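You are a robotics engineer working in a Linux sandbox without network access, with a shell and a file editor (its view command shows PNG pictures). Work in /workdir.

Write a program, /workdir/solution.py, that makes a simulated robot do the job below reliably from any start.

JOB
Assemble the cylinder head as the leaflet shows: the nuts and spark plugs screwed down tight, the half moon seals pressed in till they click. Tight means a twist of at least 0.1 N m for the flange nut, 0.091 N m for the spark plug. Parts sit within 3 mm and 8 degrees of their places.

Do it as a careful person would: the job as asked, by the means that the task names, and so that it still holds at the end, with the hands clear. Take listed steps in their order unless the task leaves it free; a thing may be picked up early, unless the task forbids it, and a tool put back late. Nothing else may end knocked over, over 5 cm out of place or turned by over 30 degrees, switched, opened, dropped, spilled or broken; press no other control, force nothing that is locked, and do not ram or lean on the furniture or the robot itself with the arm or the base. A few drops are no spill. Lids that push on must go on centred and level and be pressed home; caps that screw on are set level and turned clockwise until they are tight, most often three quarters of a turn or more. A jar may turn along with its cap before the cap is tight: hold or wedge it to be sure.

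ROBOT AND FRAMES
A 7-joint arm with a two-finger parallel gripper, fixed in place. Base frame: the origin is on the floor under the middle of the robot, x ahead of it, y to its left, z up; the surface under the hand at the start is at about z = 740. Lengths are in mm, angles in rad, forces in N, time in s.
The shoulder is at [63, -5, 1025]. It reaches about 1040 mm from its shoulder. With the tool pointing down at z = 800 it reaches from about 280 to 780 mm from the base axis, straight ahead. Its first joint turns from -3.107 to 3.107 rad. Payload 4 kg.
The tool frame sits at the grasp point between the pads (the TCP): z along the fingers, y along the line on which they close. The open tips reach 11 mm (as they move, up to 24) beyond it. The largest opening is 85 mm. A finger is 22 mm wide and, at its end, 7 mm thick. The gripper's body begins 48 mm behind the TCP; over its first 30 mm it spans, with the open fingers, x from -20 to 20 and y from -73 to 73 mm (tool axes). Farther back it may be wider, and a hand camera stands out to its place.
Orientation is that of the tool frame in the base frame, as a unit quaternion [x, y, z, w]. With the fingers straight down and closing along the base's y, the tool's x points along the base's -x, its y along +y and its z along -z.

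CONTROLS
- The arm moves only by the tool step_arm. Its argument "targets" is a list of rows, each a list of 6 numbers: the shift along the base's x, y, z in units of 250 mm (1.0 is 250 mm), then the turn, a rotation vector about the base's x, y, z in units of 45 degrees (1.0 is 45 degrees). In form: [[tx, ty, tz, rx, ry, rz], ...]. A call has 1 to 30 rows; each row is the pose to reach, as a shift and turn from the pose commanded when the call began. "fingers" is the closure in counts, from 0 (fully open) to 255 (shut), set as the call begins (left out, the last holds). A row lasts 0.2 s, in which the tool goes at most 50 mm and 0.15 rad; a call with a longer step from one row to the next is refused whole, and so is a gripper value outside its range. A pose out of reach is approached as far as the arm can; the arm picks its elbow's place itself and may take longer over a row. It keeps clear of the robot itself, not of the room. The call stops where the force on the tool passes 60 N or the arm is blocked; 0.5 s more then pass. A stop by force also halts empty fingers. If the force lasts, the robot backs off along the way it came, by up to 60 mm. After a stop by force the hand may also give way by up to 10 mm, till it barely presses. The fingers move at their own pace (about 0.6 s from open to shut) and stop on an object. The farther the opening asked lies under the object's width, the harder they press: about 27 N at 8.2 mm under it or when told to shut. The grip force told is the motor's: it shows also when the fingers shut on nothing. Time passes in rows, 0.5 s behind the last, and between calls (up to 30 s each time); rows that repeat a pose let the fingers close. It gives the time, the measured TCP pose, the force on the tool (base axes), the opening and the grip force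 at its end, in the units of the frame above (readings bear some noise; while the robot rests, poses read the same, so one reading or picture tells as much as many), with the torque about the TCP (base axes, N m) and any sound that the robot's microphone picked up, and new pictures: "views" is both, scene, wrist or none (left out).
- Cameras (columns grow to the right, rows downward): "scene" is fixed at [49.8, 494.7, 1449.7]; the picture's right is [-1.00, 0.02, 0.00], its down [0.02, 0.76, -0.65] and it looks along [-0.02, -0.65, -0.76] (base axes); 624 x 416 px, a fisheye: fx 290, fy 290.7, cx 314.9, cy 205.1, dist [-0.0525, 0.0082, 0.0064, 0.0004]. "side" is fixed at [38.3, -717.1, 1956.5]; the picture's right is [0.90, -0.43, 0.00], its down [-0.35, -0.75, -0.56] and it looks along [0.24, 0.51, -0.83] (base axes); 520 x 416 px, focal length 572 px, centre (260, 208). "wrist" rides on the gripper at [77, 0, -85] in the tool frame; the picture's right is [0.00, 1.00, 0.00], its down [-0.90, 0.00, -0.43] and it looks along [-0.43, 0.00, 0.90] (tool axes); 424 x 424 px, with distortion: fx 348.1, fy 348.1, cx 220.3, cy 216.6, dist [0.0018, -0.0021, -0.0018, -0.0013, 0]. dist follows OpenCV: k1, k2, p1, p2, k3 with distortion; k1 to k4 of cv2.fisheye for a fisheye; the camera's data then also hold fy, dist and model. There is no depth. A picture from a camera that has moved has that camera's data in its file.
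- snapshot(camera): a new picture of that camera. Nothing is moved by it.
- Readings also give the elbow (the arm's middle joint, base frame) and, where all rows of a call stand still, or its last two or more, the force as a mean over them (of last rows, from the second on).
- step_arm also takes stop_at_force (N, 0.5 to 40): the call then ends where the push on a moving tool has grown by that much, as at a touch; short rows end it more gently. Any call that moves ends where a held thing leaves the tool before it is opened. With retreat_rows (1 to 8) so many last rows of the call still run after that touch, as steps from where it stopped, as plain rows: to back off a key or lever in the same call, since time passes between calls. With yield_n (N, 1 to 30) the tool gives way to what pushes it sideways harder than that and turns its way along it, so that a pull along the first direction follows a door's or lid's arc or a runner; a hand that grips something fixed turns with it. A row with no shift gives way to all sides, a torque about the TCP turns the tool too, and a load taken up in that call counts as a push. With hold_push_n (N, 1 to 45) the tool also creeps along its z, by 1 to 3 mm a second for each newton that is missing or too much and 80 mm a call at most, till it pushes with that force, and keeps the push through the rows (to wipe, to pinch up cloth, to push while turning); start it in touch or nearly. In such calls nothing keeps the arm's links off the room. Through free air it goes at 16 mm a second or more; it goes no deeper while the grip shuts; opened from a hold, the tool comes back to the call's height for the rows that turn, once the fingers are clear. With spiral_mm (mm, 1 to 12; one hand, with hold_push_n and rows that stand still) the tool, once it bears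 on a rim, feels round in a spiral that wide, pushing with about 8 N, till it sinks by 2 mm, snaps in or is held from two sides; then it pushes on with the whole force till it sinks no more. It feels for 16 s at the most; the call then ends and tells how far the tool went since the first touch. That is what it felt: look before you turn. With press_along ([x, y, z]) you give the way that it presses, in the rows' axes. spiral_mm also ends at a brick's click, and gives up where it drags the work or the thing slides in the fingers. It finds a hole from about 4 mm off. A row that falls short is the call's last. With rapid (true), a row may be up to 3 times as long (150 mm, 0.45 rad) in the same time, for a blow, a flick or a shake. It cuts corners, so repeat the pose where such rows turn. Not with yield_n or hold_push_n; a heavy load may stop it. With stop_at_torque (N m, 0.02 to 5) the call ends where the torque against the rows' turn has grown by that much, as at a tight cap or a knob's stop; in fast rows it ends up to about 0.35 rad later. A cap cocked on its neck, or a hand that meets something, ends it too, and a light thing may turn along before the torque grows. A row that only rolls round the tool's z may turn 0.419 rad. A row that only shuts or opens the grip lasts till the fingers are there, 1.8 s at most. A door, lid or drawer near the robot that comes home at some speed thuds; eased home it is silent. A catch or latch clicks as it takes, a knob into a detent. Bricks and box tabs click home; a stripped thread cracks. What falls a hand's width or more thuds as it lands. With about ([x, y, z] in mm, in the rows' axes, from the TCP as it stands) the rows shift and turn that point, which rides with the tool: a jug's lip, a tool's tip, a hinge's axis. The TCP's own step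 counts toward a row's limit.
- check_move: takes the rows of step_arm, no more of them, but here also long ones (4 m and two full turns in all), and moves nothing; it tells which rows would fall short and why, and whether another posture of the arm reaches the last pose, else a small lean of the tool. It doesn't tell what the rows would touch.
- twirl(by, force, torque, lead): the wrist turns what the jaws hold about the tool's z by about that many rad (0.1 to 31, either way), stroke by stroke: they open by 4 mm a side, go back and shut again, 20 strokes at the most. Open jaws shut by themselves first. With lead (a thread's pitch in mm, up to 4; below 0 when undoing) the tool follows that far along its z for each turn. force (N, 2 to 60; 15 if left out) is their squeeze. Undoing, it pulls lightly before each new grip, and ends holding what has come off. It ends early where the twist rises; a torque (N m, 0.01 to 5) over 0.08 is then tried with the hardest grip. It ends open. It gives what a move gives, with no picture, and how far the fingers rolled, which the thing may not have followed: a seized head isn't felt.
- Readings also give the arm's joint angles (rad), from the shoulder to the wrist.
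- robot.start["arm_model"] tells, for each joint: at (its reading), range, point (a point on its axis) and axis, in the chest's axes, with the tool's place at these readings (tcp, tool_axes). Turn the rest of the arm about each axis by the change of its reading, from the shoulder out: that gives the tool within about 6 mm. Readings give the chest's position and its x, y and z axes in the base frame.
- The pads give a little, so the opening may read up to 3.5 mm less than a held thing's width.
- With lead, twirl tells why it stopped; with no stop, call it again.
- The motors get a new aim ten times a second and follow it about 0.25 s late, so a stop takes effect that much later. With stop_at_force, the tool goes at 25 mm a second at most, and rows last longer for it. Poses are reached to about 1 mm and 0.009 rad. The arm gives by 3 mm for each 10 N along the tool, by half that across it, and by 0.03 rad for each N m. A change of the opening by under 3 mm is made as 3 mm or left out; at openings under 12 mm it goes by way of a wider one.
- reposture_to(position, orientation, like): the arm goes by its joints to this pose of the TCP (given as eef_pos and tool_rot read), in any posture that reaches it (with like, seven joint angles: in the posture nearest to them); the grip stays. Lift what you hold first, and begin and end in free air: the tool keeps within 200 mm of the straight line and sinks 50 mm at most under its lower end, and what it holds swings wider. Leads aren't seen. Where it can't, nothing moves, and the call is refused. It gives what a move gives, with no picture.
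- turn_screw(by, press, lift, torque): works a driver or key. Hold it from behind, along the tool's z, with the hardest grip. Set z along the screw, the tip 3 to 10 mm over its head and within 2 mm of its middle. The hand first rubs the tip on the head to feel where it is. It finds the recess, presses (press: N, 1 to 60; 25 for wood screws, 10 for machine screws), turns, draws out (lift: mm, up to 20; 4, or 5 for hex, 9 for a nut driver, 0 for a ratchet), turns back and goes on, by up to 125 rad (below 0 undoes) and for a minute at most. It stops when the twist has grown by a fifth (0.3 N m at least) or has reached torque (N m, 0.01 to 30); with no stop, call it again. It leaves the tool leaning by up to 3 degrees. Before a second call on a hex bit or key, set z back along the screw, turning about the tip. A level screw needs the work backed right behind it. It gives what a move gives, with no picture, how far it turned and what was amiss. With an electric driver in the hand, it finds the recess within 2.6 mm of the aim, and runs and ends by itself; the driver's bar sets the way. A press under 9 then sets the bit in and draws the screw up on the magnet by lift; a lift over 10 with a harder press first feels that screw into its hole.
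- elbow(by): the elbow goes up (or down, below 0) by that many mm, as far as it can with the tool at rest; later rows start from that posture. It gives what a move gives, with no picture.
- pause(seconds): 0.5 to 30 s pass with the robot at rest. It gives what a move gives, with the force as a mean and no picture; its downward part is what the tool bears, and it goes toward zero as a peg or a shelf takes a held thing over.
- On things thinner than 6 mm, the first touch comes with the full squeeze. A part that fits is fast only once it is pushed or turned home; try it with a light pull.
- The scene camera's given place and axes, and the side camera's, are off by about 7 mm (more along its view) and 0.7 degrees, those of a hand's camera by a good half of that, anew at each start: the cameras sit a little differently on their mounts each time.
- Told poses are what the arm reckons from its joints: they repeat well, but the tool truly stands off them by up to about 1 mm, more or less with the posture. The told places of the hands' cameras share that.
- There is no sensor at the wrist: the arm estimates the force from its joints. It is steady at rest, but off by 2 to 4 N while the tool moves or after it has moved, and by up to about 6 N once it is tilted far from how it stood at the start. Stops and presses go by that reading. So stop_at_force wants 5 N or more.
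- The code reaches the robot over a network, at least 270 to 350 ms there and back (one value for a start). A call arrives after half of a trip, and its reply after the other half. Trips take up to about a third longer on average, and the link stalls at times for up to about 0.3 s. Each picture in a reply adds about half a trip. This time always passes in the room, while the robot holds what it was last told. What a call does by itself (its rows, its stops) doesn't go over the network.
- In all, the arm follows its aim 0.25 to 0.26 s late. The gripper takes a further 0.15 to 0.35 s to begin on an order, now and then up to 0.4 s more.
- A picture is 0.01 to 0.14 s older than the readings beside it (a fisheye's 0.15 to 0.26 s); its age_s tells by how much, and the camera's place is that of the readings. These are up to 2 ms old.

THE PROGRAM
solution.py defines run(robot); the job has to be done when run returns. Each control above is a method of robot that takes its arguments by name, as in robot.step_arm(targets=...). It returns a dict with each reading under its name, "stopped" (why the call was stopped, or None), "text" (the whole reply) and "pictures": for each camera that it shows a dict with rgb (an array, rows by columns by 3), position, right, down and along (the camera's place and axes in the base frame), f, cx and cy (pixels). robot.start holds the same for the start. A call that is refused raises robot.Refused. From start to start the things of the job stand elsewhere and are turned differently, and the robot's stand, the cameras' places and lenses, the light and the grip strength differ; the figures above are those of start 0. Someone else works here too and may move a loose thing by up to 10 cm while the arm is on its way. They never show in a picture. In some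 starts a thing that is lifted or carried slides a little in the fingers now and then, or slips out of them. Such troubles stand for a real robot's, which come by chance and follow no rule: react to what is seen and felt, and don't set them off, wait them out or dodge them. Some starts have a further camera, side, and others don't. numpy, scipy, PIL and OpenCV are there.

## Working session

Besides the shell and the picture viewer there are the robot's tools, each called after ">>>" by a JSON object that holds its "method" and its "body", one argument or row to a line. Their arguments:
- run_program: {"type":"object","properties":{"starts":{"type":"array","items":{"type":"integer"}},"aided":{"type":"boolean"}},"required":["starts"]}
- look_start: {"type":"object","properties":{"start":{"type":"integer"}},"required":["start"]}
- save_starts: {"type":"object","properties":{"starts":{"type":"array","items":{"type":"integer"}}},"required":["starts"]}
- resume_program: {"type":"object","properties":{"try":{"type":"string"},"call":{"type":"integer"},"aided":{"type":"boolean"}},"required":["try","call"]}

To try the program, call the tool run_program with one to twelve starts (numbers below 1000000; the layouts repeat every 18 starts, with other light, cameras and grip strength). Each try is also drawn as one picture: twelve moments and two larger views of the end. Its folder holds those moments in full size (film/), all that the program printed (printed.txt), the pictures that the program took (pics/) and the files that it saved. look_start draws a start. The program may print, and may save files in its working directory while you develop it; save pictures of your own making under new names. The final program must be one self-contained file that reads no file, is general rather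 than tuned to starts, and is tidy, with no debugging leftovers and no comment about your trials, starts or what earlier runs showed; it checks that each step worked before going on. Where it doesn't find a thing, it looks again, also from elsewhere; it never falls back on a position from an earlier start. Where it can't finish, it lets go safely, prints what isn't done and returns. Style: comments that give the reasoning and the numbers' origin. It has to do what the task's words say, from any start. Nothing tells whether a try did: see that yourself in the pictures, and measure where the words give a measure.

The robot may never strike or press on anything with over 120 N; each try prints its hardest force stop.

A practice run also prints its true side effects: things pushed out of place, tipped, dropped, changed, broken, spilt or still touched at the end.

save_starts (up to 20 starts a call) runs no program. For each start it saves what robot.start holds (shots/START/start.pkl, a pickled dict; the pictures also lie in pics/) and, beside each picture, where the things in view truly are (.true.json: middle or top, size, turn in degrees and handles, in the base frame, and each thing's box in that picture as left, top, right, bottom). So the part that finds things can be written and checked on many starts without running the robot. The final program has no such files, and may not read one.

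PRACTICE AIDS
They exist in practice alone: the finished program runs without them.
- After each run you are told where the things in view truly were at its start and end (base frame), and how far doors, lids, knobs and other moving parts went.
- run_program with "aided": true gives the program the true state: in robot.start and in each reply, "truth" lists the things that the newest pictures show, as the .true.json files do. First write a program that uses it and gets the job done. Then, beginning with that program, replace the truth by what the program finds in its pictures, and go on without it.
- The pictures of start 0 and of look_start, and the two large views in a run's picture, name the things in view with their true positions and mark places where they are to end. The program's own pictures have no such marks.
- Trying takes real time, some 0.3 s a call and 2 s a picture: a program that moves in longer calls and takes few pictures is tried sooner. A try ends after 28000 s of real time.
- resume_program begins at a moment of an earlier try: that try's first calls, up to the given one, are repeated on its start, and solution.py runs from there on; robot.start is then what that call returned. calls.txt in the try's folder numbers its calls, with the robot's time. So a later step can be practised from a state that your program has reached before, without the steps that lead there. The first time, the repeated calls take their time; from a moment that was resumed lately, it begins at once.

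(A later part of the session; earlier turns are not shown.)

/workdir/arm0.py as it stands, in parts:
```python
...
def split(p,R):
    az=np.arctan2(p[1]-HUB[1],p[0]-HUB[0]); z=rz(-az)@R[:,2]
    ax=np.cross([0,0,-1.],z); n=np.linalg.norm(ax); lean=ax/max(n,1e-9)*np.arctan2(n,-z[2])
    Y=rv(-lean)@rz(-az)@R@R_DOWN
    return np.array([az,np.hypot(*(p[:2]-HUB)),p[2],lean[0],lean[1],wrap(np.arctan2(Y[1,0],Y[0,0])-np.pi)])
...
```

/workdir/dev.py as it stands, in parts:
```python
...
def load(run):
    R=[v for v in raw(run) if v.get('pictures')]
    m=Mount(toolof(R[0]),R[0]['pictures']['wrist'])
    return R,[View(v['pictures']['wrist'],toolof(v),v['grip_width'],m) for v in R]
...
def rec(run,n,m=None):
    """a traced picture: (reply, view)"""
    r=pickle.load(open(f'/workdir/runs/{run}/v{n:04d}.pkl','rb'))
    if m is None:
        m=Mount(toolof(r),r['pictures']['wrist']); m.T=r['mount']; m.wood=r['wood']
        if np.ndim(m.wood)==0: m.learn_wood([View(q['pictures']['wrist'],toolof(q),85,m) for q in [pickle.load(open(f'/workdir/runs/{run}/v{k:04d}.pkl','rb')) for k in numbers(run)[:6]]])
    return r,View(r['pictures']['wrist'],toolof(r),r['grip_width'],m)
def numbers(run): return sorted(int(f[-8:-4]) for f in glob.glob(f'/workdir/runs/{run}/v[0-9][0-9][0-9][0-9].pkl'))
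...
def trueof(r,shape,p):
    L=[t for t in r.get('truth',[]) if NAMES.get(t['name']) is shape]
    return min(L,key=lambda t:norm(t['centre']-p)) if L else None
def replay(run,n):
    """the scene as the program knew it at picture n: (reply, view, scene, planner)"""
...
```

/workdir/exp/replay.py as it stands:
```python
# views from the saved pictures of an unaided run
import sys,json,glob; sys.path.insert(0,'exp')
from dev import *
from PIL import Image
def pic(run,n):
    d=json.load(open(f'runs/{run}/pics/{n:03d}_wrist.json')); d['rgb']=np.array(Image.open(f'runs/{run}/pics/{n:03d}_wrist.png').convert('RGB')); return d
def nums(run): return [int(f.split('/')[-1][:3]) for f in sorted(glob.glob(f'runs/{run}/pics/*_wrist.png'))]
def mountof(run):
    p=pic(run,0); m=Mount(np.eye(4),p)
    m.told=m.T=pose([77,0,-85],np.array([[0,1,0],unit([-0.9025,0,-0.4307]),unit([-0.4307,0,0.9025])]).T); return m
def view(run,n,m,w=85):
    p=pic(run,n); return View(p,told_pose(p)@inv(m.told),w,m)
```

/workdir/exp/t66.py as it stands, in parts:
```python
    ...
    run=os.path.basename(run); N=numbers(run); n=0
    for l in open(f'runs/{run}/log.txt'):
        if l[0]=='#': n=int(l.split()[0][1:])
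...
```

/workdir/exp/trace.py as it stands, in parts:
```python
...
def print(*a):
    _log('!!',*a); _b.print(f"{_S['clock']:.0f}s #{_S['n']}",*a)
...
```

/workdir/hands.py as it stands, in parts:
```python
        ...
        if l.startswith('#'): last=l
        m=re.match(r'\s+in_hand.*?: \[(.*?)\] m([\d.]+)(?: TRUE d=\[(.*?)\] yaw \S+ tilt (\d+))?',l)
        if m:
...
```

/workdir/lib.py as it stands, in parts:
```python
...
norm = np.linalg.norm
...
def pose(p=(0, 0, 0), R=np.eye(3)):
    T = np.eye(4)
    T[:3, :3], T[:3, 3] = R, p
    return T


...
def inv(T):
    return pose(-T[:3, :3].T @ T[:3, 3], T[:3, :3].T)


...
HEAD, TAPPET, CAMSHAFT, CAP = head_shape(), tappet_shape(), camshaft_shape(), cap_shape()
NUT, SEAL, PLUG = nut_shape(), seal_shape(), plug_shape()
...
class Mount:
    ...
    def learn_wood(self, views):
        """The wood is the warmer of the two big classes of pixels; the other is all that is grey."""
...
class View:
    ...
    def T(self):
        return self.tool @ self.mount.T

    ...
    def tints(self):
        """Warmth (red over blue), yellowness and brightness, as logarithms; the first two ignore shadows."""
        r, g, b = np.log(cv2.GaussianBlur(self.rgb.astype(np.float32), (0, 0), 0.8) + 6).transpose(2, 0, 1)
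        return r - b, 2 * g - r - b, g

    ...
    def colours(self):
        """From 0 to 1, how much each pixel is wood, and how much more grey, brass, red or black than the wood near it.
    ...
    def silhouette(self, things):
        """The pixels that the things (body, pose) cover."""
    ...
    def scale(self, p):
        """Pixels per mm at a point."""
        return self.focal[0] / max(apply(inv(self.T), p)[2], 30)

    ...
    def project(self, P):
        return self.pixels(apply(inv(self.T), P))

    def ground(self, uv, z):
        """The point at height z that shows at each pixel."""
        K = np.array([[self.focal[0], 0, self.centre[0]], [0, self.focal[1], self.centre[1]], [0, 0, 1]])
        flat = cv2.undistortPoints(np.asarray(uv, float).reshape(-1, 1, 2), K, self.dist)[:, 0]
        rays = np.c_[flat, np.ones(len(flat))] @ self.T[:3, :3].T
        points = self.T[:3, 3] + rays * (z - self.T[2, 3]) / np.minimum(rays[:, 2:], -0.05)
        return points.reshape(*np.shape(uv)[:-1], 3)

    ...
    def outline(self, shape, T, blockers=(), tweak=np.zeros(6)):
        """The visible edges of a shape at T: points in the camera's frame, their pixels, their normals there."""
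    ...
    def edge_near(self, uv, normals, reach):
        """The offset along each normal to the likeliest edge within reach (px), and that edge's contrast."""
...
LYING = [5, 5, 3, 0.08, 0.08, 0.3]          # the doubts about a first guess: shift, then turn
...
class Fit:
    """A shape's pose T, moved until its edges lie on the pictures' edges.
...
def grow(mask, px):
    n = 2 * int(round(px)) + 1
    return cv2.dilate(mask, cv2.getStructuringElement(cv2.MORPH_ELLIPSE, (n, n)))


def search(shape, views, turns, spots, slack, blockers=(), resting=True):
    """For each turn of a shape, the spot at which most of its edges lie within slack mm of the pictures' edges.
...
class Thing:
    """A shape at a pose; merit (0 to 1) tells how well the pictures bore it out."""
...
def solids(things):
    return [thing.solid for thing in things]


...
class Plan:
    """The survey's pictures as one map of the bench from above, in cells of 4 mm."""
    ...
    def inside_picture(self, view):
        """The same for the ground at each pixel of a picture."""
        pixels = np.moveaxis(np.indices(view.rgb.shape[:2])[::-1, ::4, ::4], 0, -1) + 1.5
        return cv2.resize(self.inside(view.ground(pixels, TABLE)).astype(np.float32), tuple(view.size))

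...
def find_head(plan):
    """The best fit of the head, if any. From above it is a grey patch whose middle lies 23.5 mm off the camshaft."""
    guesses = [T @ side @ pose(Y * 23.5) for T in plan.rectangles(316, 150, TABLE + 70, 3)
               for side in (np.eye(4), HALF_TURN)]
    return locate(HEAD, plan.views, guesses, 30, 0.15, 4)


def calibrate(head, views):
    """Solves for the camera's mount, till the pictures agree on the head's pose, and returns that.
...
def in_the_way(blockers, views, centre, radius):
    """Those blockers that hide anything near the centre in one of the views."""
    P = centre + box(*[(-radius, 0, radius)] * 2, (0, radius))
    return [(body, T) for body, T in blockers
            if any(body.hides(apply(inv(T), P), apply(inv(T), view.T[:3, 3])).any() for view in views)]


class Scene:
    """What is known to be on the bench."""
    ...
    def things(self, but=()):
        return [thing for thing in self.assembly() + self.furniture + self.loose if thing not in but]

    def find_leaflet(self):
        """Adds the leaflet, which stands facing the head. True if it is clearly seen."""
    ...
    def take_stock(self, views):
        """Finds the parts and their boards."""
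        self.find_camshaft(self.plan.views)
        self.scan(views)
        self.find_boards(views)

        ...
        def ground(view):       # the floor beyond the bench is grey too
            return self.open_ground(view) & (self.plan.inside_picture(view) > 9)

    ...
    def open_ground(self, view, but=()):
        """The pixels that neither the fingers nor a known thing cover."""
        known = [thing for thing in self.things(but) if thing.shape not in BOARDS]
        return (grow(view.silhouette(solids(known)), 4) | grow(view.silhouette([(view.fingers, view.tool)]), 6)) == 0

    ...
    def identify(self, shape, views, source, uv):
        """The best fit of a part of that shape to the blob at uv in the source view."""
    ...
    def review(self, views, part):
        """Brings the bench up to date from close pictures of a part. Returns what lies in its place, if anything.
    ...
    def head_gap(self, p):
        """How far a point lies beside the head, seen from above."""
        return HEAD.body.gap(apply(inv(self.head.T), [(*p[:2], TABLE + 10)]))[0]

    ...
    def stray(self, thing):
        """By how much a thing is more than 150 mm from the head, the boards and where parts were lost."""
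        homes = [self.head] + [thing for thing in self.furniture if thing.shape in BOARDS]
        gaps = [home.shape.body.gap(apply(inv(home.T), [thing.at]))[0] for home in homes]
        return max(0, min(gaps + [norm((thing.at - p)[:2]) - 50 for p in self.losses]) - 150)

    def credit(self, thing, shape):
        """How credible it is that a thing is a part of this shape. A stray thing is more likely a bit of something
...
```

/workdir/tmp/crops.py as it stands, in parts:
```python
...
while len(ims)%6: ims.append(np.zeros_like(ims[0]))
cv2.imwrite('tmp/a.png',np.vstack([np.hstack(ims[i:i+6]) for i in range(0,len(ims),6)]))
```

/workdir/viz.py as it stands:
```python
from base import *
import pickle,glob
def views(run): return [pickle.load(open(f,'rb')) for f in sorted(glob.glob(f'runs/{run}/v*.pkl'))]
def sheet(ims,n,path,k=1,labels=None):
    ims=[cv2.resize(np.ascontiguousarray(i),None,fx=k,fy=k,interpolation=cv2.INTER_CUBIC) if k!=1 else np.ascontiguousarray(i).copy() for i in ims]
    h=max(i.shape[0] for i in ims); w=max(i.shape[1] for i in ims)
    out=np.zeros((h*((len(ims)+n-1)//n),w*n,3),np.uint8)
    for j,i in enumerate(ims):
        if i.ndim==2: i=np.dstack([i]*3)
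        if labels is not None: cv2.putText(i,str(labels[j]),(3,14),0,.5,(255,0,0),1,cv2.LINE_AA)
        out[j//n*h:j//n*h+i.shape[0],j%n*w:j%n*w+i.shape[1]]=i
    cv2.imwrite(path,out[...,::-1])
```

```bash
cd /workdir && ls *.py; cat > exp/t68.py <<'EOF'
import sys; sys.path.insert(0,'exp')
from replay import *
np.set_printoptions(precision=2,suppress=True,linewidth=220)
def show(T): return np.r_[T[:3,3],np.degrees(Rotation.from_matrix(T[:3,:3]).as_euler('xyz'))].round(1)
def th(t): return f'{t.shape.name} {show(t.T)} m{t.merit:.2f}' if t else 'None'
run='054_start1030'; N=nums(run)[1:]; m=mountof(run)
vs=[view(run,n,m) for n in N[:15]]
m.learn_wood(vs[:6]); fit=find_head(Plan(vs[:6])); print(show(fit.T),fit.match)
head=calibrate(fit.T,vs[11:15]); print(show(head),show(inv(m.told)@m.T))
sc=Scene(Plan(vs[:11]),Thing(HEAD,head)); print(sc.find_leaflet()); sc.take_stock(vs)
for t in sc.things(): print(th(t))
import pickle; pickle.dump((m.T,m.wood,[(t.shape.name,t.T,t.merit) for t in sc.things()]),open('tmp/s1030.pkl','wb'))
for n in N:
    if n>=330:
        v=view(run,n,m); print(n,show(v.tool),v.ground(v.centre,750))
seal=min(sc.loose,key=lambda t:norm(t.at-[750,-193,750]))
sc.loose=[t for t in sc.loose if t.shape is PLUG or t is seal]
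print(th(seal),sc.stray(seal),sc.credit(seal,SEAL))
views=[view(run,n,m) for n in (340,342)]
J=Scene.judge
def judge(s,*a,**k):
    r=J(s,*a,**k); print('   judge',th(r)); return r
Scene.judge=judge
print(th(sc.review(views,seal)))
EOF
./py exp/t68.py
```

```text
arm0.py
base.py
build.py
crops.py
dev.py
ed.py
fithead.py
fitlib.py
fitparts.py
hands.py
lib.py
mosaic.py
ov.py
solution.py
t1.py
t10.py
t11.py
t12.py
t13.py
t2.py
t3.py
t4.py
t5.py
t6.py
t7.py
t8.py
t9.py
viz.py
where.py
[ 390.6 -376.8  737.7   -0.     0.    64. ] 0.4887299190209397
[ 387.9 -371.9  740.    -0.     0.    64.2] [-1.7  3.5 -5.2 -0.5 -0.2 -0. ]
True
cylinder head [ 387.9 -371.9  740.    -0.     0.    64.2] m1.00
leaflet [ 502.2 -509.6  740.1    0.    -0.  -136.2] m0.84
camshaft's board [ 223.4 -554.5  739.8    0.    -0.   -44.9] m0.55
plugs' board [ 602.8 -166.1  739.7   -0.     0.  -141. ] m0.69
camshaft [ 221.9 -555.7  781.6    0.    -0.   135.2] m0.49
tappet [801.5 134.9 760.6  -2.6   0.9   0.3] m0.35
bearing cap [ 130.9 -407.3  749.2 -147.9   88.9   12.5] m0.52
bearing cap [ -31.8 -604.1  757.2    7.8  -10.3   33.3] m0.62
tappet [ 594.7 -211.4  760.     1.9   -1.7    2.8] m0.52
tappet [ 554.  -161.   759.6   -0.5    0.1   -4.5] m0.53
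tappet [ 600.1 -146.   760.8    2.6   -4.5    1.9] m0.56
tappet [ 646.  -192.8  761.1    3.    -1.5    2.2] m0.45
half moon seal [457.9 -80.8 748.6  -0.6  -0.8  41.1] m0.45
spark plug [561.5 -59.  784.1  -0.1   0.2   9.6] m0.45
spark plug [ 507.6 -103.   784.3   -1.     0.     4.5] m0.41
half moon seal [ 748.8 -193.2  749.7   35.9    3.3  153.8] m0.39
flange nut [ 129.9 -606.9  751.9  177.7    9.7   33.8] m0.55
flange nut [ 256.5 -685.9  753.5 -179.1    1.2   44.5] m0.40
flange nut [  40.1 -707.9  743.5  170.6   -6.    35.5] m0.43
flange nut [ 244.9 -787.3  744.7  178.9    4.3   53.8] m0.49
338 [ 334.2 -534.7  968.3  180.    -0.2  -59.8] [ 299.14 -468.95  750.  ]
339 [ 272.6 -532.5  959.4  180.    11.9 -150.3] [ 384.81 -471.92  750.  ]
340 [ 747.3 -199.2  829.6  179.9   -0.   -89.8] [ 749.65 -191.82  750.  ]
342 [ 751.6 -183.9  831.4  179.9   -0.2   90.1] [ 749.29 -191.93  750.  ]
343 [ 520.4 -105.1  876.6  180.    -0.    -0.2] [ 490.   -102.37  750.  ]
344 [ 497.5 -112.8  876.5 -179.9   -0.2 -120. ] [515.02 -88.52 750.  ]
345 [ 559.3  -91.6  871.6 -179.9   12.1  -89.7] [561.94 -31.89 750.  ]
346 [ 575.5  -62.1  877.  -179.9   -0.2   -0.4] [545.3  -59.04 750.  ]
347 [ 346.9  219.6 1025.7  179.7  -19.8   38. ] [344.09 220.01 750.  ]
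348 [ 421.2   33.8 1026.  -179.9  -20.     6. ] [419.75  37.45 750.  ]
349 [ 383.  -162.3 1026.1  179.6  -19.9  -25.9] [ 382.5  -160.28  750.  ]
350 [ 248.8 -308.5 1025.6  180.   -20.3  -58. ] [ 251.71 -307.47  750.  ]
351 [  56.6 -361.8 1026.5  179.7  -20.   -89.8] [  58.65 -360.94  750.  ]
352 [-126.9 -619.5 1024.  -179.9  -14.8 -106.6] [-116.06 -595.69  750.  ]
356 [ 163.1 -638.6 1025.   179.7  -15.2  -80.3] [ 160.98 -614.63  750.  ]
357 [ 432.  -528.8 1024.1  179.9  -15.   -54.8] [ 420.15 -507.05  750.  ]
358 [ 626.8 -312.9 1024.9 -180.   -14.8  -28.2] [ 605.35 -297.53  750.  ]
359 [ 706.3  -32.9 1025.7  179.8  -15.    -2.7] [681.54 -29.28 750.  ]
360 [ 466.  -287.6  994.1  180.    -0.3   51.2] [ 409.39 -353.22  750.  ]
361 [ 431.7 -317.  1001.  -179.7  -17.8  -48.3] [ 429.65 -308.02  750.  ]
362 [ 422.7 -500.9  985.3  179.8    7.5  -48.3] [ 343.06 -407.95  750.  ]
363 [ 334.1 -458.2  994.4  179.8    0.2 -148.9] [ 411.52 -414.32  750.  ]
364 [  56.6 -440.6 1014.2  179.9   -4.   -90. ] [  59.14 -364.3   750.  ]
365 [ 290.9 -376.7 1015.   179.9   -4.   -57.7] [ 252.3 -310.1  750. ]
366 [ 454.3 -196.1 1014.1 -179.9   -3.9  -26.3] [ 386.76 -158.65  750.  ]
367 [ 498.8   41.2 1014.5  179.9   -4.     6.1] [422.12  35.91 750.  ]
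368 [ 409.8  268.2 1014.4  180.    -4.2   37.9] [348.2  224.13 750.  ]
369 [ 601.2   85.6 1017.4 -180.   -34.7    9.6] [668.97 100.35 750.  ]
370 [ 583.8 -160.8 1015.8  179.8  -35.3  -16.5] [ 653.23 -179.12  750.  ]
371 [ 460.6 -373.1 1017.3 -179.8  -35.1  -42.6] [ 515.85 -418.18  750.  ]
372 [ 257.2 -511.4 1016.5  179.7  -35.   -68.4] [ 284.67 -576.16  750.  ]
373 [  12.7 -546.  1016.6  179.9  -34.8  -94.5] [  10.1  -615.41  750.  ]
374 [ 467.4 -287.9  994.2  179.8    0.1   51.3] [ 410.43 -355.31  750.  ]
375 [ 431.3 -316.7 1001.4 -179.7  -17.8  -48.7] [ 429.22 -308.06  750.  ]
376 [ 422.1 -501.1  985.1  180.     7.8  -48.4] [ 342.16 -406.41  750.  ]
377 [ 334.3 -458.1  994.7  179.7   -0.3 -148.8] [ 409.33 -414.83  750.  ]
378 [ 780.3  103.2  824.  -179.9   12.  -119.8] [793.51 121.06 750.  ]
379 [ 782.   120.   828.5 -179.8  -15.     0.1] [795.5  122.86 750.  ]
half moon seal [ 748.8 -193.2  749.7   35.9    3.3  153.8] m0.39 0 0.3943144946910876
   judge half moon seal [ 750.2 -193.7  748.8   35.    -0.4  152.9] m0.26
   judge tappet [ 745.8 -196.9  762.1  -84.6   -0.1   54.2] m0.12
   judge tappet [ 754.5 -191.1  755.    87.    -0.1   69.2] m0.18
   judge tappet [ 753.1 -200.   751.7    1.3   -2.4  -32.3] m0.13
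   judge bearing cap [ 745.6 -213.4  757.1  -70.7   84.9  -87.3] m0.09
   judge bearing cap [ 746.  -208.2  748.8   27.4   89.5 -172.5] m0.10
   judge bearing cap [ 745.4 -209.   753.7   10.2   -1.4  159.8] m0.08
   judge bearing cap [ 755.5 -181.9  755.9    9.4   -4.   -17.2] m0.07
   judge bearing cap [ 745.5 -208.2  748.6  179.6    0.8  -20.6] m0.09
   judge bearing cap [ 745.6 -207.9  748.7   -0.3   -1.4  159.6] m0.09
   judge spark plug [ 746.3 -205.7  757.2   91.1    2.5  -21.3] m0.18
   judge spark plug [ 746.  -211.   755.2   95.9    3.6  -12.5] m0.16
   judge spark plug [ 745.7 -205.5  775.7   -0.1    0.7   39. ] m0.08
   judge spark plug [ 745.7 -205.4  775.7   -0.2    0.9   39.5] m0.08
   judge half moon seal [ 750.2 -193.7  748.8   34.9   -0.5  153. ] m0.27
   judge half moon seal [ 751.  -194.2  750.1   35.4   -2.   152.2] m0.20
   judge half moon seal [ 750.5 -192.8  748.1   23.7    0.6  154.8] m0.18
   judge half moon seal [ 751.4 -190.9  747.3  143.2   86.5  117.9] m0.09
   judge half moon seal [ 750.  -193.8  747.9   30.4   -0.   153. ] m0.24
   judge half moon seal [ 750.6 -189.3  746.2   82.4   81.    52.5] m0.11
   judge half moon seal [ 750.2 -193.7  748.8  -34.9    0.4  -27. ] m0.27
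   judge half moon seal [ 750.2 -193.8  745.3   20.8    0.1  153.9] m0.20
   judge half moon seal [ 750.2 -193.9  745.3  -21.     0.   -26.2] m0.20
   judge half moon seal [ 750.2 -193.7  748.8   35.    -0.5  152.9] m0.27
   judge half moon seal [ 750.9 -191.5  749.2  143.7   -1.2  -25.7] m0.14
   judge half moon seal [ 749.5 -192.   748.7   91.9  -53.8   60.6] m0.16
   judge half moon seal [ 749.9 -190.8  746.6   92.6  -54.3   59.6] m0.17
   judge half moon seal [ 750.2 -193.7  748.8   34.9   -0.5  153. ] m0.27
   judge half moon seal [ 750.2 -193.7  748.8   35.    -0.5  152.9] m0.27
   judge half moon seal [ 751.4 -192.5  745.7  111.5   -3.9  -27.6] m0.13
   judge half moon seal [ 750.6 -194.2  743.6  -15.     0.1  -25.5] m0.17
   judge half moon seal [ 750.4 -193.9  744.1   16.4    0.5  154.3] m0.18
   judge half moon seal [ 751.  -193.4  745.3  102.    -3.5  -23.3] m0.15
   judge half moon seal [ 750.5 -194.1  749.8   35.3   -4.8  152.6] m0.17
   judge half moon seal [ 750.7 -191.8  746.7 -134.6   -1.4  152.9] m0.14
   judge half moon seal [ 750.9 -192.2  753.3  160.1   -8.   -20.9] m0.17
   judge half moon seal [ 750.2 -193.8  745.7   22.4    0.3  153.7] m0.20
   judge half moon seal [ 749.4 -192.9  750.1   92.9  -52.8   59.3] m0.15
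   judge half moon seal [ 752.  -193.   748.5  -93.8  -54.1   67.7] m0.18
   judge half moon seal [ 749.8 -193.9  746.3   24.8    0.5  151.4] m0.21
   judge half moon seal [ 751.6 -194.   750.   -93.7  -53.3   68.1] m0.18
   judge half moon seal [ 750.8 -191.7  746.7 -135.    -1.   152.6] m0.14
   judge half moon seal [ 750.2 -193.9  745.2   20.7   -0.4  153.6] m0.20
   judge half moon seal [ 751.2 -194.4  749.1  -34.2   -7.6  -21.5] m0.19
   judge half moon seal [ 750.9 -193.6  745.  -100.3    3.9  152.3] m0.15
   judge tappet [ 753.1 -196.1  752.6   87.7   -0.4   69.7] m0.19
   judge tappet [ 754.8 -191.7  754.4   85.8   -0.6   65.3] m0.22
   judge tappet [ 751.2 -198.1  750.1   -2.2    1.6   25.2] m0.12
   judge bearing cap [ 747.6 -208.3  748.3  147.9   87.   -50.3] m0.10
   judge bearing cap [ 744.6 -207.5  748.4 -159.5   87.1  177.2] m0.10
   judge bearing cap [ 757.4 -176.5  753.4   12.    -1.9  -21.7] m0.10
   judge bearing cap [ 757.9 -177.5  747.5   -1.1    0.2  158.4] m0.11
   judge bearing cap [ 755.4 -177.7  754.6    9.6    0.6  -17.1] m0.08
   judge bearing cap [ 747.8 -207.5  748.5 -178.6    1.3  -12.4] m0.08
   judge spark plug [ 745.5 -207.7  750.1   91.1   -6.2  -16. ] m0.16
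   judge spark plug [ 744.9 -207.3  749.4   93.2   -0.2  -20.4] m0.17
   judge spark plug [ 747.6 -187.6  775.2   -0.6    0.7   38.6] m0.07
   judge spark plug [ 747.6 -187.6  775.2   -0.7    0.5   38.2] m0.07
   judge half moon seal [ 750.9 -194.5  749.8   37.     3.7  158. ] m0.17
   judge half moon seal [ 750.1 -193.9  748.8   35.5   -0.3  153. ] m0.26
   judge half moon seal [ 749.4 -194.9  748.6   25.5    0.1  151.2] m0.17
   judge half moon seal [ 749.4 -192.6  747.3  -42.1   84.   -67.2] m0.13
   judge half moon seal [ 750.8 -192.2  749.    24.2    0.4  154.2] m0.18
   judge half moon seal [ 751.2 -194.5  747.   135.5   89.4  -67.6] m0.12
   judge tappet [ 751.7 -191.8  762.1  -88.6   -0.6   62.1] m0.14
   judge tappet [ 748.2 -194.8  763.   -85.8   -0.4   56.5] m0.11
   judge tappet [ 752.9 -199.7  751.4   -4.    -4.9  -34.6] m0.13
   judge bearing cap [ 745.7 -212.7  755.1  -76.5   86.8  -92.8] m0.09
   judge bearing cap [ 746.4 -207.5  748.   -55.6   88.4  104.7] m0.11
   judge bearing cap [ 755.  -180.3  756.4   14.2   -0.   -15.1] m0.07
   judge bearing cap [ 756.5 -178.6  749.7    0.4    0.1  159.9] m0.10
   judge bearing cap [ 745.3 -208.9  753.7   10.9   -2.1  159.5] m0.08
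   judge bearing cap [ 758.9 -178.2  746.8    0.6    1.5  154.7] m0.08
   judge spark plug [ 746.5 -204.8  756.7   94.6   -1.4  -15. ] m0.17
   judge spark plug [ 746.4 -205.6  757.    92.2    3.   -20.9] m0.18
   judge spark plug [ 748.4 -205.1  774.6   -0.1   -0.4   38.4] m0.09
   judge spark plug [ 748.4 -204.4  774.5    1.7   -0.9   20.1] m0.09
   judge half moon seal [ 750.2 -193.7  748.8   35.    -0.3  153.1] m0.27
   judge half moon seal [ 750.1 -193.7  748.8   35.    -0.5  152.9] m0.26
   judge half moon seal [ 750.2 -193.1  747.1   21.3    0.7  155. ] m0.18
   judge half moon seal [ 749.9 -193.8  746.7   25.7    0.   151. ] m0.21
   judge half moon seal [ 750.6 -191.5  746.6   66.6   84.    42.5] m0.10
   judge half moon seal [ 750.  -190.3  745.5  106.1   87.5   76.1] m0.12
None
```

```bash
cd /workdir && cat > exp/t69.py <<'EOF'
import sys,pickle; sys.path.insert(0,'exp')
from replay import *
np.set_printoptions(precision=2,suppress=True,linewidth=220)
run='054_start1030'; m=mountof(run)
m.T,m.wood,things=pickle.load(open('tmp/s1030.pkl','rb'))
print('wood',m.wood)
T=pose([750.2,-193.7,748.8],Rotation.from_euler('xyz',[35,-.4,152.9],degrees=True).as_matrix())
views=[view(run,n,m) for n in (340,342)]
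fit=Fit(SEAL,T,views,LYING,(4,3,2,2)); print(fit.match,fit.seen)
ims=[]
for v in views:
    mask=v.silhouette([(SEAL.body,fit.T)])>0
    print('black',v.colours['black'][mask].mean(),'grey',v.colours['grey'][mask].mean(),[np.percentile(t[mask],[10,50,90]) for t in v.tints], [np.median(t) for t in v.tints],np.median(v.rgb[mask],0))
    c=v.project(fit.T[:3,3]).astype(int); sl=np.s_[c[1]-60:c[1]+60,c[0]-60:c[0]+60]
    im=cv2.resize(v.rgb[sl][...,::-1].copy(),None,fx=4,fy=4,interpolation=cv2.INTER_CUBIC)
    p,uv,nn=v.outline(SEAL,fit.T); off,con=v.edge_near(uv,nn,2)
    for q,o,k in zip(uv,off,con): cv2.circle(im,tuple(((q-(c-60)+.5)*4).astype(int)),2,(0,255,0) if k*np.exp(-(o/.9)**2)>.4 else (0,0,255),-1)
    ims.append(np.hstack([im,cv2.resize(np.dstack([(v.colours['black'][sl]*255).astype(np.uint8)]*3),None,fx=4,fy=4)]))
cv2.imwrite('tmp/a.png',np.vstack(ims))
EOF
./py exp/t69.py
```

```text
wood [0.49 0.08 5.13]
0.6094444938699576 254
black 0.72065425 grey 0.66283494 [array([0.11, 0.23, 0.5 ]), array([-0.11, -0.07, -0.  ]), array([2.84, 4.05, 4.17])] [np.float32(0.5285413), np.float32(0.039726973), np.float32(4.809044)] [58. 51. 49.]
black 0.09977667 grey 0.8791318 [array([0.07, 0.09, 0.43]), array([-0.07, -0.06, -0.01]), array([3.85, 4.25, 4.34])] [np.float32(0.57902503), np.float32(0.067940235), np.float32(4.6804523)] [70. 64. 62.]
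```

View /workdir/tmp/a.png

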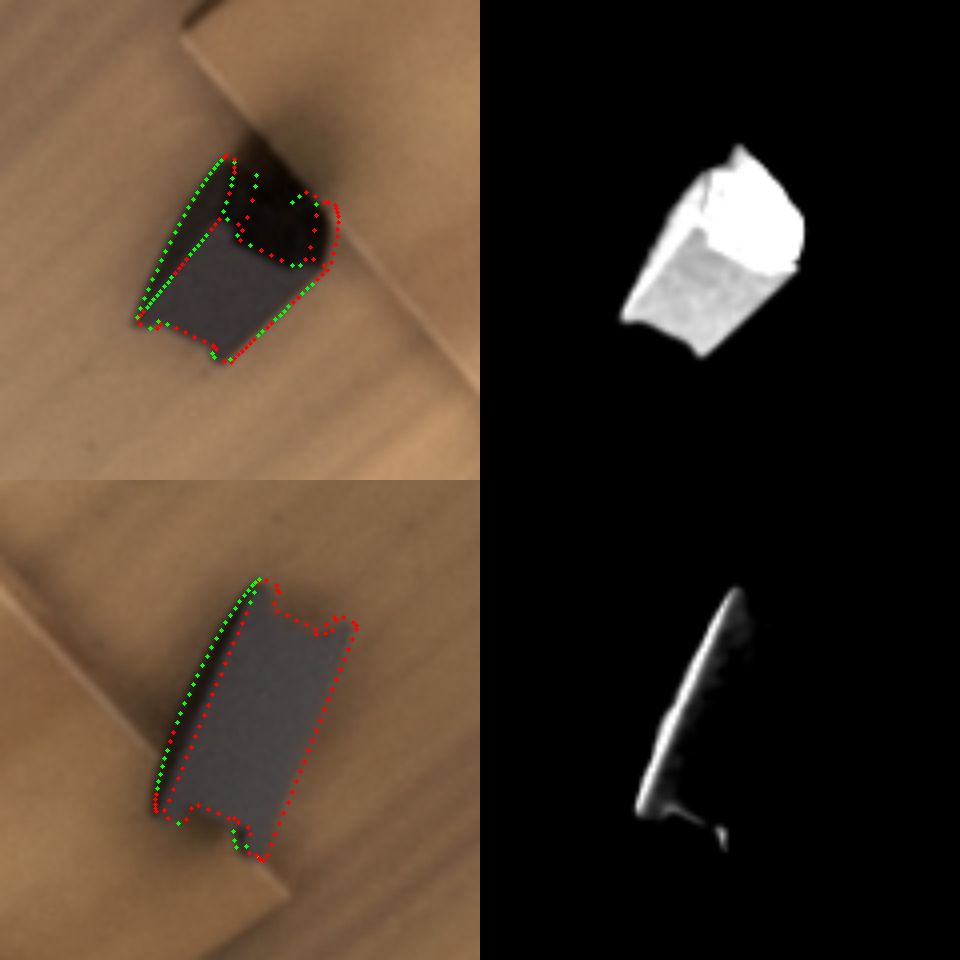

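```bash
cd /workdir && cat dev.py | head -70; ls -d runs/*/ | wc -l; for d in runs/*/; do n=$(ls $d/v*.pkl 2>/dev/null | wc -l); [ $n -gt 0 ] && echo -n "$(basename $d):$n "; done; df -h . | tail -1
```

```text
import pickle,glob,time
from lib import *
from viz import sheet,views as raw
np.set_printoptions(precision=2,suppress=True,linewidth=200)
def runname(s): return f'006_start{s}' if s<9 else f'007_start{s}'
def toolof(v): return pose(v['eef_pos'],Rotation.from_quat(v['tool_rot']).as_matrix())
def load(run):
    R=[v for v in raw(run) if v.get('pictures')]
    m=Mount(toolof(R[0]),R[0]['pictures']['wrist'])
    return R,[View(v['pictures']['wrist'],toolof(v),v['grip_width'],m) for v in R]
def truths(s):
    out={}
    for f in glob.glob(f'/workdir/shots/{s}/pics/*.true.json'):
        import json; j=json.load(open(f))
        for t in (j if isinstance(j,list) else j['things']): out[(t['name'],tuple(t['centre']))]=t
    return list(out.values())
def headpose(t): return pose([*t['centre'][:2],740],rot(Z*rad(t['yaw'])))@pose([0,23.5,0])
def draw(view,things,z=2,crop=None,at=None,blockers=()):
    im=view.rgb; o=np.zeros(2)
    if crop:
        c=np.clip(view.project(things[0][1][:3,3] if at is None else at).astype(int),crop,424-crop); im=im[c[1]-crop:c[1]+crop,c[0]-crop:c[0]+crop]; o=c-crop
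    im=cv2.resize(im,None,fx=z,fy=z,interpolation=cv2.INTER_CUBIC)
    for k,(sh,T) in enumerate(things):
        for u in view.outline(sh,T,blockers)[1]-o: cv2.circle(im,tuple(np.round(((u+.5)*z-.5)*16).astype(int)),13,[(255,0,0),(0,255,0),(0,128,255)][k%3],-1,cv2.LINE_AA,4)
    return im
def show(T): return np.r_[T[:3,3],np.degrees(Rotation.from_matrix(T[:3,:3]).as_euler('xyz'))]
NAMES={'bucket tappet':TAPPET,'cam bearing cap':CAP,'camshaft':CAMSHAFT,'flange nut':NUT,'half moon seal':SEAL,'spark plug':PLUG}
def survey(s):
    m,H,tr=pickle.load(open('tmp/cal.pkl','rb'))[s]; R,V=load(runname(s)); V[0].mount.T=m
    return V,H,tr
SH={s.name:s for s in (HEAD,LEAFLET,PLUG_BOARD,CAM_BOARD,*NAMES.values())}
def rec(run,n,m=None):
    """a traced picture: (reply, view)"""
    r=pickle.load(open(f'/workdir/runs/{run}/v{n:04d}.pkl','rb'))
    if m is None:
        m=Mount(toolof(r),r['pictures']['wrist']); m.T=r['mount']; m.wood=r['wood']
        if np.ndim(m.wood)==0: m.learn_wood([View(q['pictures']['wrist'],toolof(q),85,m) for q in [pickle.load(open(f'/workdir/runs/{run}/v{k:04d}.pkl','rb')) for k in numbers(run)[:6]]])
    return r,View(r['pictures']['wrist'],toolof(r),r['grip_width'],m)
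def numbers(run): return sorted(int(f[-8:-4]) for f in glob.glob(f'/workdir/runs/{run}/v[0-9][0-9][0-9][0-9].pkl'))
def things(r): return [Thing(SH[n],T,k) for n,T,k in r['things']]
def trueof(r,shape,p):
    L=[t for t in r.get('truth',[]) if NAMES.get(t['name']) is shape]
    return min(L,key=lambda t:norm(t['centre']-p)) if L else None
def replay(run,n):
    """the scene as the program knew it at picture n: (reply, view, scene, planner)"""
    r,v=rec(run,n); th=things(r)
    p=Plan.__new__(Plan); p.views=[]; p.cells=np.moveaxis(np.indices(p.SIZE),0,-1)*p.CELL+p.CORNER
    p.edges,p.__dict__['bare']=pickle.load(open(f'/workdir/runs/{run}/plan.pkl','rb'))
    sc=Scene(p,th[0]); k=1
    if 'fitted' in r: sc.fitted=[(SH[n],T) for n,T in r['fitted']]; k+=len(sc.fitted); sc.losses=r['losses']
    while 'fitted' not in r and k<len(th) and k<=len(STEPS) and th[k].shape is STEPS[k-1][0] and norm(apply(th[0].T,STEPS[k-1][1][:3,3])-th[k].at)<4: sc.fitted.append(STEPS[k-1]); k+=1
    sc.furniture=[t for t in th[k:] if t.shape in (LEAFLET,*BOARDS)]; sc.loose=[t for t in th[k:] if t not in sc.furniture]
    return r,v,sc,Planner(sc,v.mount)
166
006_start0:16 006_start1:16 006_start2:16 006_start3:16 006_start4:16 006_start5:16 006_start6:16 006_start7:16 006_start8:16 007_start10:16 007_start11:16 007_start12:16 007_start13:16 007_start14:16 007_start15:16 007_start16:16 007_start17:16 007_start9:16 008_start9:29 009_start9:30 010_start9:33 011_start0:148 011_start13:138 011_start14:139 011_start3:118 011_start5:135 011_start9:110 013_start1:125 013_start16:123 013_start2:133 013_start3:127 013_start4:87 013_start6:457 014_start1:150 014_start16:87 014_start2:132 014_start4:111 014_start6:176 014_start7:1629 017_start10:156 017_start11:148 017_start12:148 017_start15:148 017_start17:156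 017_start8:85 018_start10:301 018_start17:302 018_start2:266 018_start5:738 019_start1:55 019_start4:100 019_start7:41 019_start9:57 020_start0:168 020_start13:105 020_start3:230 020_start6:300 021_start0:111 021_start14:115 021_start3:123 021_start6:148 022_start14:15 023_start14:9 023_start4:9 024_start19:182 024_start22:156 024_start24:67 024_start25:152 024_start26:152 024_start34:165 036_start18:148 036_start20:157 036_start21:144 036_start23:148 036_start24:84 036_start27:79 036_start28:75 036_start29:74 037_start24:152 037_start27:161 037_start28:154 037_start29:148 037_start30:151 037_start31:178 038_start32:159 038_start33:154 038_start35:152 038_start37:175 038_start38:152 038_start49:161 039_start39:90 039_start40:225 039_start41:85 039_start42:298 039_start43:243 039_start44:177 040_start45:165 040_start46:168 040_start47:148 040_start48:150 040_start60:163 040_start61:152 041_start62:237 041_start63:288 041_start66:223 041_start69:234 041_start72:210 041_start79:188 044_start54:344 044_start55:282 044_start57:277 044_start68:344 044_start70:399 045_start200:162 045_start201:152 045_start202:156 045_start203:154 045_start204:152 045_start205:152 047_start1008:144 047_start206:152 047_start207:200 047_start208:173 047_start209:148 047_start210:164 048_start211:148 048_start212:152 048_start213:195 048_start214:156 048_start215:152 048_start216:161 053_start217:188 053_start218:187 053_start219:169 053_start220:155 053_start221:227 053_start222:173 /dev/vda        252G   20G   62G  25% /
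```

```bash
cd /workdir && grep -n -A1 "review" runs/048_start212/log.txt | sed -n 1,12p | cut -c1-220; cat > exp/t70.py <<'EOF'
# close looks: keeps, for the reviewed part, the per-pixel tints in the silhouette of the true part and of the best seal fit
import sys,os,re; sys.path.insert(0,'exp')
from dev import *
out=[]; rng=np.random.default_rng(0)
def rel(v):
    usual=v.mount.wood
    wood = ((abs(v.tints[0] - usual[0]) < 0.2) & (v.tints[2] > usual[2] - 0.7)).astype(np.float32)
    share = cv2.blur(wood, (91, 91)) + 0.01
    return np.dstack([t - (cv2.blur(t * wood, (91, 91)) + 0.01 * np.float32(l)) / share for t, l in zip(v.tints, usual)])
def parts(sc,shape,T,views):
    bl=in_the_way(solids(sc.things()),views,T[:3,3],shape.body.radius)
    fit=Fit(shape,T,views,LYING,(3,2,2),bl); px=[]
    for v in views:
        free=sc.open_ground(v); mask=v.silhouette([(shape.body,fit.T)]); R=rel(v)
        halo=(grow(mask,5*v.scale(fit.T[:3,3]))>grow(mask,1))&(sc.plan.inside_picture(v)>5)
        px.append((R[mask>0],R[halo&free]))
    return fit.match*min(1,fit.seen/30),px
for run in sys.argv[2:]:
    run=os.path.basename(run)
    if not os.path.exists(f'runs/{run}/plan.pkl'): continue
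    N=numbers(run); n=0; L=open(f'runs/{run}/log.txt').read().split('\n')
    for i,l in enumerate(L):
        if l[:1]=='#': n=int(l.split()[0][1:])
        if l.startswith('   review') and 'camshaft' not in l and 'nut' not in l:
            now=L[i+1].strip()[4:]
            name=now.split(' [')[0] if now!='None' else None
            if name=='flange nut' or name not in(None,'half moon seal') and rng.random()>0.15: continue
            src=now if name else l.split('was ')[1]
            x=np.array(re.search(r'\[(.*?)\]',src).group(1).split(),float)
            T=pose(x[:3],Rotation.from_euler('xyz',x[3:],degrees=True).as_matrix())
            try:
                r,v,sc,pl=replay(run,n); views=[rec(run,N[N.index(n)-1])[1],v]
                sc.loose=[t for t in sc.loose if norm(t.at-T[:3,3])>25]
                if sc.head_gap(T[:3,3])<0: continue
                if name=='half moon seal': own=None; seal=parts(sc,SEAL,T,views)
                else:
                    own=float(re.search(r' m([\d.]+)',now).group(1)) if name else 0
                    seal=parts(sc,SEAL,sc.identify(SEAL,views,views[0],views[0].project(T[:3,3]+Z*4)).T,views)
                t=trueof(r,SEAL,T[:3,3])
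                out.append((run,n,name,own,t is not None and norm(t['centre']-T[:3,3]),*seal))
            except Exception as e: print(run,n,repr(e))
pickle.dump(out,open(sys.argv[1],'wb')); print(len(out))
EOF
R=($(ls -d runs/03[6-9]_* runs/04[0-8]_* runs/053_*)); A=(); B=(); for i in ${!R[@]}; do [ $((i%2)) = 0 ] && A+=(${R[$i]}) || B+=(${R[$i]}); done
export OMP_NUM_THREADS=1 OPENBLAS_NUM_THREADS=1; time (./py exp/t70.py tmp/cA.pkl ${A[@]} & ./py exp/t70.py tmp/cB.pkl ${B[@]}; wait)
```

```text
43:   review (2.7s cpu): was tappet [163.  638.3 752.8   0.6  -1.3   0. ] m0.61 TRUE d=[-1.   0.7  8.2] yaw -47.0 tilt 0 
44-       now tappet [163.3 638.8 760.7   0.   -0.   -9.3] m0.63 TRUE d=[-1.3  0.2  0.3] yaw -47.0 tilt 0
--
67:   review (2.4s cpu): was tappet [157.4 573.2 762.1  -0.   -0.8  10.6] m0.55 TRUE d=[-1.4 -1.2 -1.1] yaw 118.0 tilt 0 
68-       now tappet [157.  572.6 760.7   0.   -0.   25.9] m0.56 TRUE d=[-1.  -0.6  0.3] yaw 118.0 tilt 0
--
92:   review (2.6s cpu): was tappet [115.8 594.2 761.4   0.2   0.7 -15.7] m0.58 TRUE d=[-0.8 -0.2 -0.4] yaw -47.0 tilt 0 
93-       now tappet [115.9 594.1 760.7  -0.    0.  -27.7] m0.59 TRUE d=[-0.9 -0.1  0.3] yaw -47.0 tilt 0
--
116:   review (2.2s cpu): was tappet [211.1 587.9 761.3   0.    0.1  42.3] m0.55 TRUE d=[-1.1  0.1 -0.3] yaw -47.0 tilt 0 
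117-       now tappet [211.1 587.6 760.7   0.   -0.  -13. ] m0.58 TRUE d=[-1.1  0.4  0.3] yaw -47.0 tilt 0
--
166
180
real	1m1.628s
user	1m52.488s
sys	0m2.145s
```

```bash
cd /workdir && cat > exp/t71.py <<'EOF'
import pickle,numpy as np
np.set_printoptions(precision=2,suppress=True,linewidth=200)
D=pickle.load(open('tmp/cA.pkl','rb'))+pickle.load(open('tmp/cB.pkl','rb'))
def black(R,kind):
    warm,_,bright=R.T; grey=np.clip(-warm/.2-.5,0,1)
    old=np.clip(-bright/.4-1,0,1)*np.maximum(grey,np.clip(-bright/.4-3,0,1))
    if kind=='old': return old
    a,w=kind
    return np.clip((-bright-a)/w,0,1)*np.maximum(grey,np.clip(-bright/.4-3,0,1))
def merit(d,kind):
    edges,px=d[5:]; area=sum(len(p[0]) for p in px)+1e-6; ins=sum(black(p[0],kind).sum() for p in px)+1e-6; ar=sum(black(p[1],kind).sum() for p in px)
    return edges*min(1,ins/area/.8)*ins/(ins+ar)
S=[d for d in D if d[2]=='half moon seal']; O=[d for d in D if d[2] not in(None,'half moon seal')]; F=[d for d in D if d[2] is None]
print(len(S),len(O),len(F))
print('seal median brightness per view',np.percentile([np.median(p[0][:,2]) for d in S for p in d[6] if len(p[0])],[0,5,50,90,95,99,100]))
for k in('tappet','bearing cap','spark plug'): print(k,np.percentile([np.median(p[0][:,2]) for d in O if d[2]==k for p in d[6] if len(p[0])],[0,1,5,50,100]))
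for kind in('old',(.3,.3),(.2,.3),(.1,.4),(.1,.3),(0,.4),(0,.3)):
    print(kind,'seal',np.percentile([merit(d,kind) for d in S],[0,2,5,25,50]),'other as seal',np.percentile([merit(d,kind) for d in O],[50,95,100]),'margin',np.percentile([d[3]-merit(d,kind) for d in O],[0,5]),'none',np.sort([merit(d,kind) for d in F])[-5:])
print([(d[0],d[1],round(d[5],2),round(merit(d,'old'),2),round(merit(d,(.1,.3)),2),np.round(d[4],1)) for d in sorted(S,key=lambda d:merit(d,'old'))[:8]])
print([(d[0],d[1],round(d[5],2),round(merit(d,'old'),2),round(merit(d,(.1,.3)),2),np.round(d[4],1)) for d in sorted(F,key=lambda d:-merit(d,(.1,.3)))[:6]])
EOF
./py exp/t71.py
```

```text
222 112 12
seal median brightness per view [-1.89 -1.21 -0.9  -0.73 -0.68 -0.58 -0.48]
tappet [-0.5  -0.49 -0.41  0.01  0.81]
bearing cap [-0.29 -0.25 -0.03  0.22  0.52]
spark plug [-0.45 -0.44 -0.43 -0.07  0.25]
old seal [0.42 0.49 0.55 0.65 0.71] other as seal [0.   0.04 0.06] margin [0.45 0.51] none [0.   0.   0.02 0.02 0.04]
(0.3, 0.3) seal [0.42 0.55 0.59 0.67 0.74] other as seal [0.01 0.05 0.1 ] margin [0.45 0.5 ] none [0.   0.   0.02 0.02 0.06]
(0.2, 0.3) seal [0.42 0.55 0.59 0.67 0.74] other as seal [0.01 0.08 0.13] margin [0.45 0.49] none [0.   0.   0.02 0.02 0.09]
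(0.1, 0.4) seal [0.42 0.55 0.59 0.67 0.74] other as seal [0.01 0.09 0.14] margin [0.45 0.48] none [0.   0.   0.02 0.02 0.1 ]
(0.1, 0.3) seal [0.42 0.55 0.59 0.67 0.74] other as seal [0.01 0.11 0.14] margin [0.45 0.48] none [0.   0.   0.02 0.02 0.12]
(0, 0.4) seal [0.42 0.55 0.59 0.67 0.74] other as seal [0.02 0.12 0.16] margin [0.45 0.48] none [0.   0.   0.02 0.02 0.12]
(0, 0.3) seal [0.42 0.55 0.59 0.67 0.74] other as seal [0.02 0.12 0.19] margin [0.44 0.47] none [0.   0.   0.02 0.02 0.13]
[('053_start217', 158, np.float64(0.43), np.float64(0.42), np.float64(0.42), np.float64(3.0)), ('047_start209', 227, np.float64(0.53), np.float64(0.42), np.float64(0.46), np.float64(0.5)), ('053_start222', 110, np.float64(0.71), np.float64(0.43), np.float64(0.71), np.float64(1.0)), ('053_start217', 127, np.float64(0.64), np.float64(0.45), np.float64(0.61), np.float64(1.1)), ('053_start217', 137, np.float64(0.61), np.float64(0.48), np.float64(0.6), np.float64(0.7)), ('048_start216', 226, np.float64(0.5), np.float64(0.5), np.float64(0.5), np.float64(2.3)), ('053_start219', 125, np.float64(0.51), np.float64(0.51), np.float64(0.51), np.float64(1.1)), ('048_start211', 229, np.float64(0.78), np.float64(0.53), np.float64(0.73), np.float64(0.3))]
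[('053_start218', 288, np.float64(0.25), np.float64(0.04), np.float64(0.12), np.float64(232.4)), ('041_start66', 364, np.float64(0.24), np.float64(0.02), np.float64(0.02), np.float64(247.2)), ('045_start201', 197, np.float64(0.14), np.float64(0.02), np.float64(0.02), np.float64(92.4)), ('041_start63', 146, np.float64(0.32), np.float64(0.0), np.float64(0.0), np.float64(201.9)), ('040_start48', 19, np.float64(0.14), np.float64(0.0), np.float64(0.0), np.float64(145.6)), ('053_start221', 258, np.float64(0.08), np.float64(0.0), np.float64(0.0), np.float64(444.0))]
```

```bash
cd /workdir && cat > tmp/tails.py <<'EOF'
import glob,re,numpy as np,collections
np.set_printoptions(precision=2,suppress=True,linewidth=200)
close=collections.defaultdict(list); far=collections.defaultdict(list); none=[]
for f in sorted(glob.glob('runs/03[6-9]_*/log.txt')+glob.glob('runs/04*/log.txt')+glob.glob('runs/053*/log.txt')):
    L=open(f).read().split('\n')
    for i,l in enumerate(L):
        if l.startswith('   review'):
            now=L[i+1].strip()[4:]; was=l.split('was ')[1]
            if now=='None':
                d=re.search(r'd=\[(.*?)\]',was)
                if d and np.linalg.norm(np.array(d.group(1).split(),float))<12: none.append((f,was))
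                continue
            close[now.split(' [')[0]].append(float(re.search(r' m([\d.]+)',now).group(1)))
            far[was.split(' [')[0]].append(float(re.search(r' m([\d.]+)',was).group(1)))
for k in close: print(k,len(close[k]),'close',np.percentile(close[k],[0,1,5,25,50]),'before',np.percentile(far[k],[0,1,5,25,50]))
for n in none: print(n)
EOF
./py tmp/tails.py
```

```text
tappet 323 close [0.45 0.47 0.5  0.56 0.6 ] before [0.4  0.45 0.49 0.58 0.63]
camshaft 67 close [0.52 0.52 0.53 0.61 0.65] before [0.5  0.51 0.53 0.6  0.65]
bearing cap 310 close [0.34 0.47 0.56 0.67 0.71] before [0.27 0.44 0.54 0.66 0.78]
flange nut 492 close [0.3  0.41 0.51 0.59 0.67] before [0.21 0.27 0.46 0.59 0.66]
half moon seal 222 close [0.41 0.45 0.54 0.66 0.71] before [0.41 0.46 0.55 0.66 0.75]
spark plug 142 close [0.44 0.46 0.48 0.56 0.6 ] before [0.23 0.26 0.48 0.54 0.59]
```

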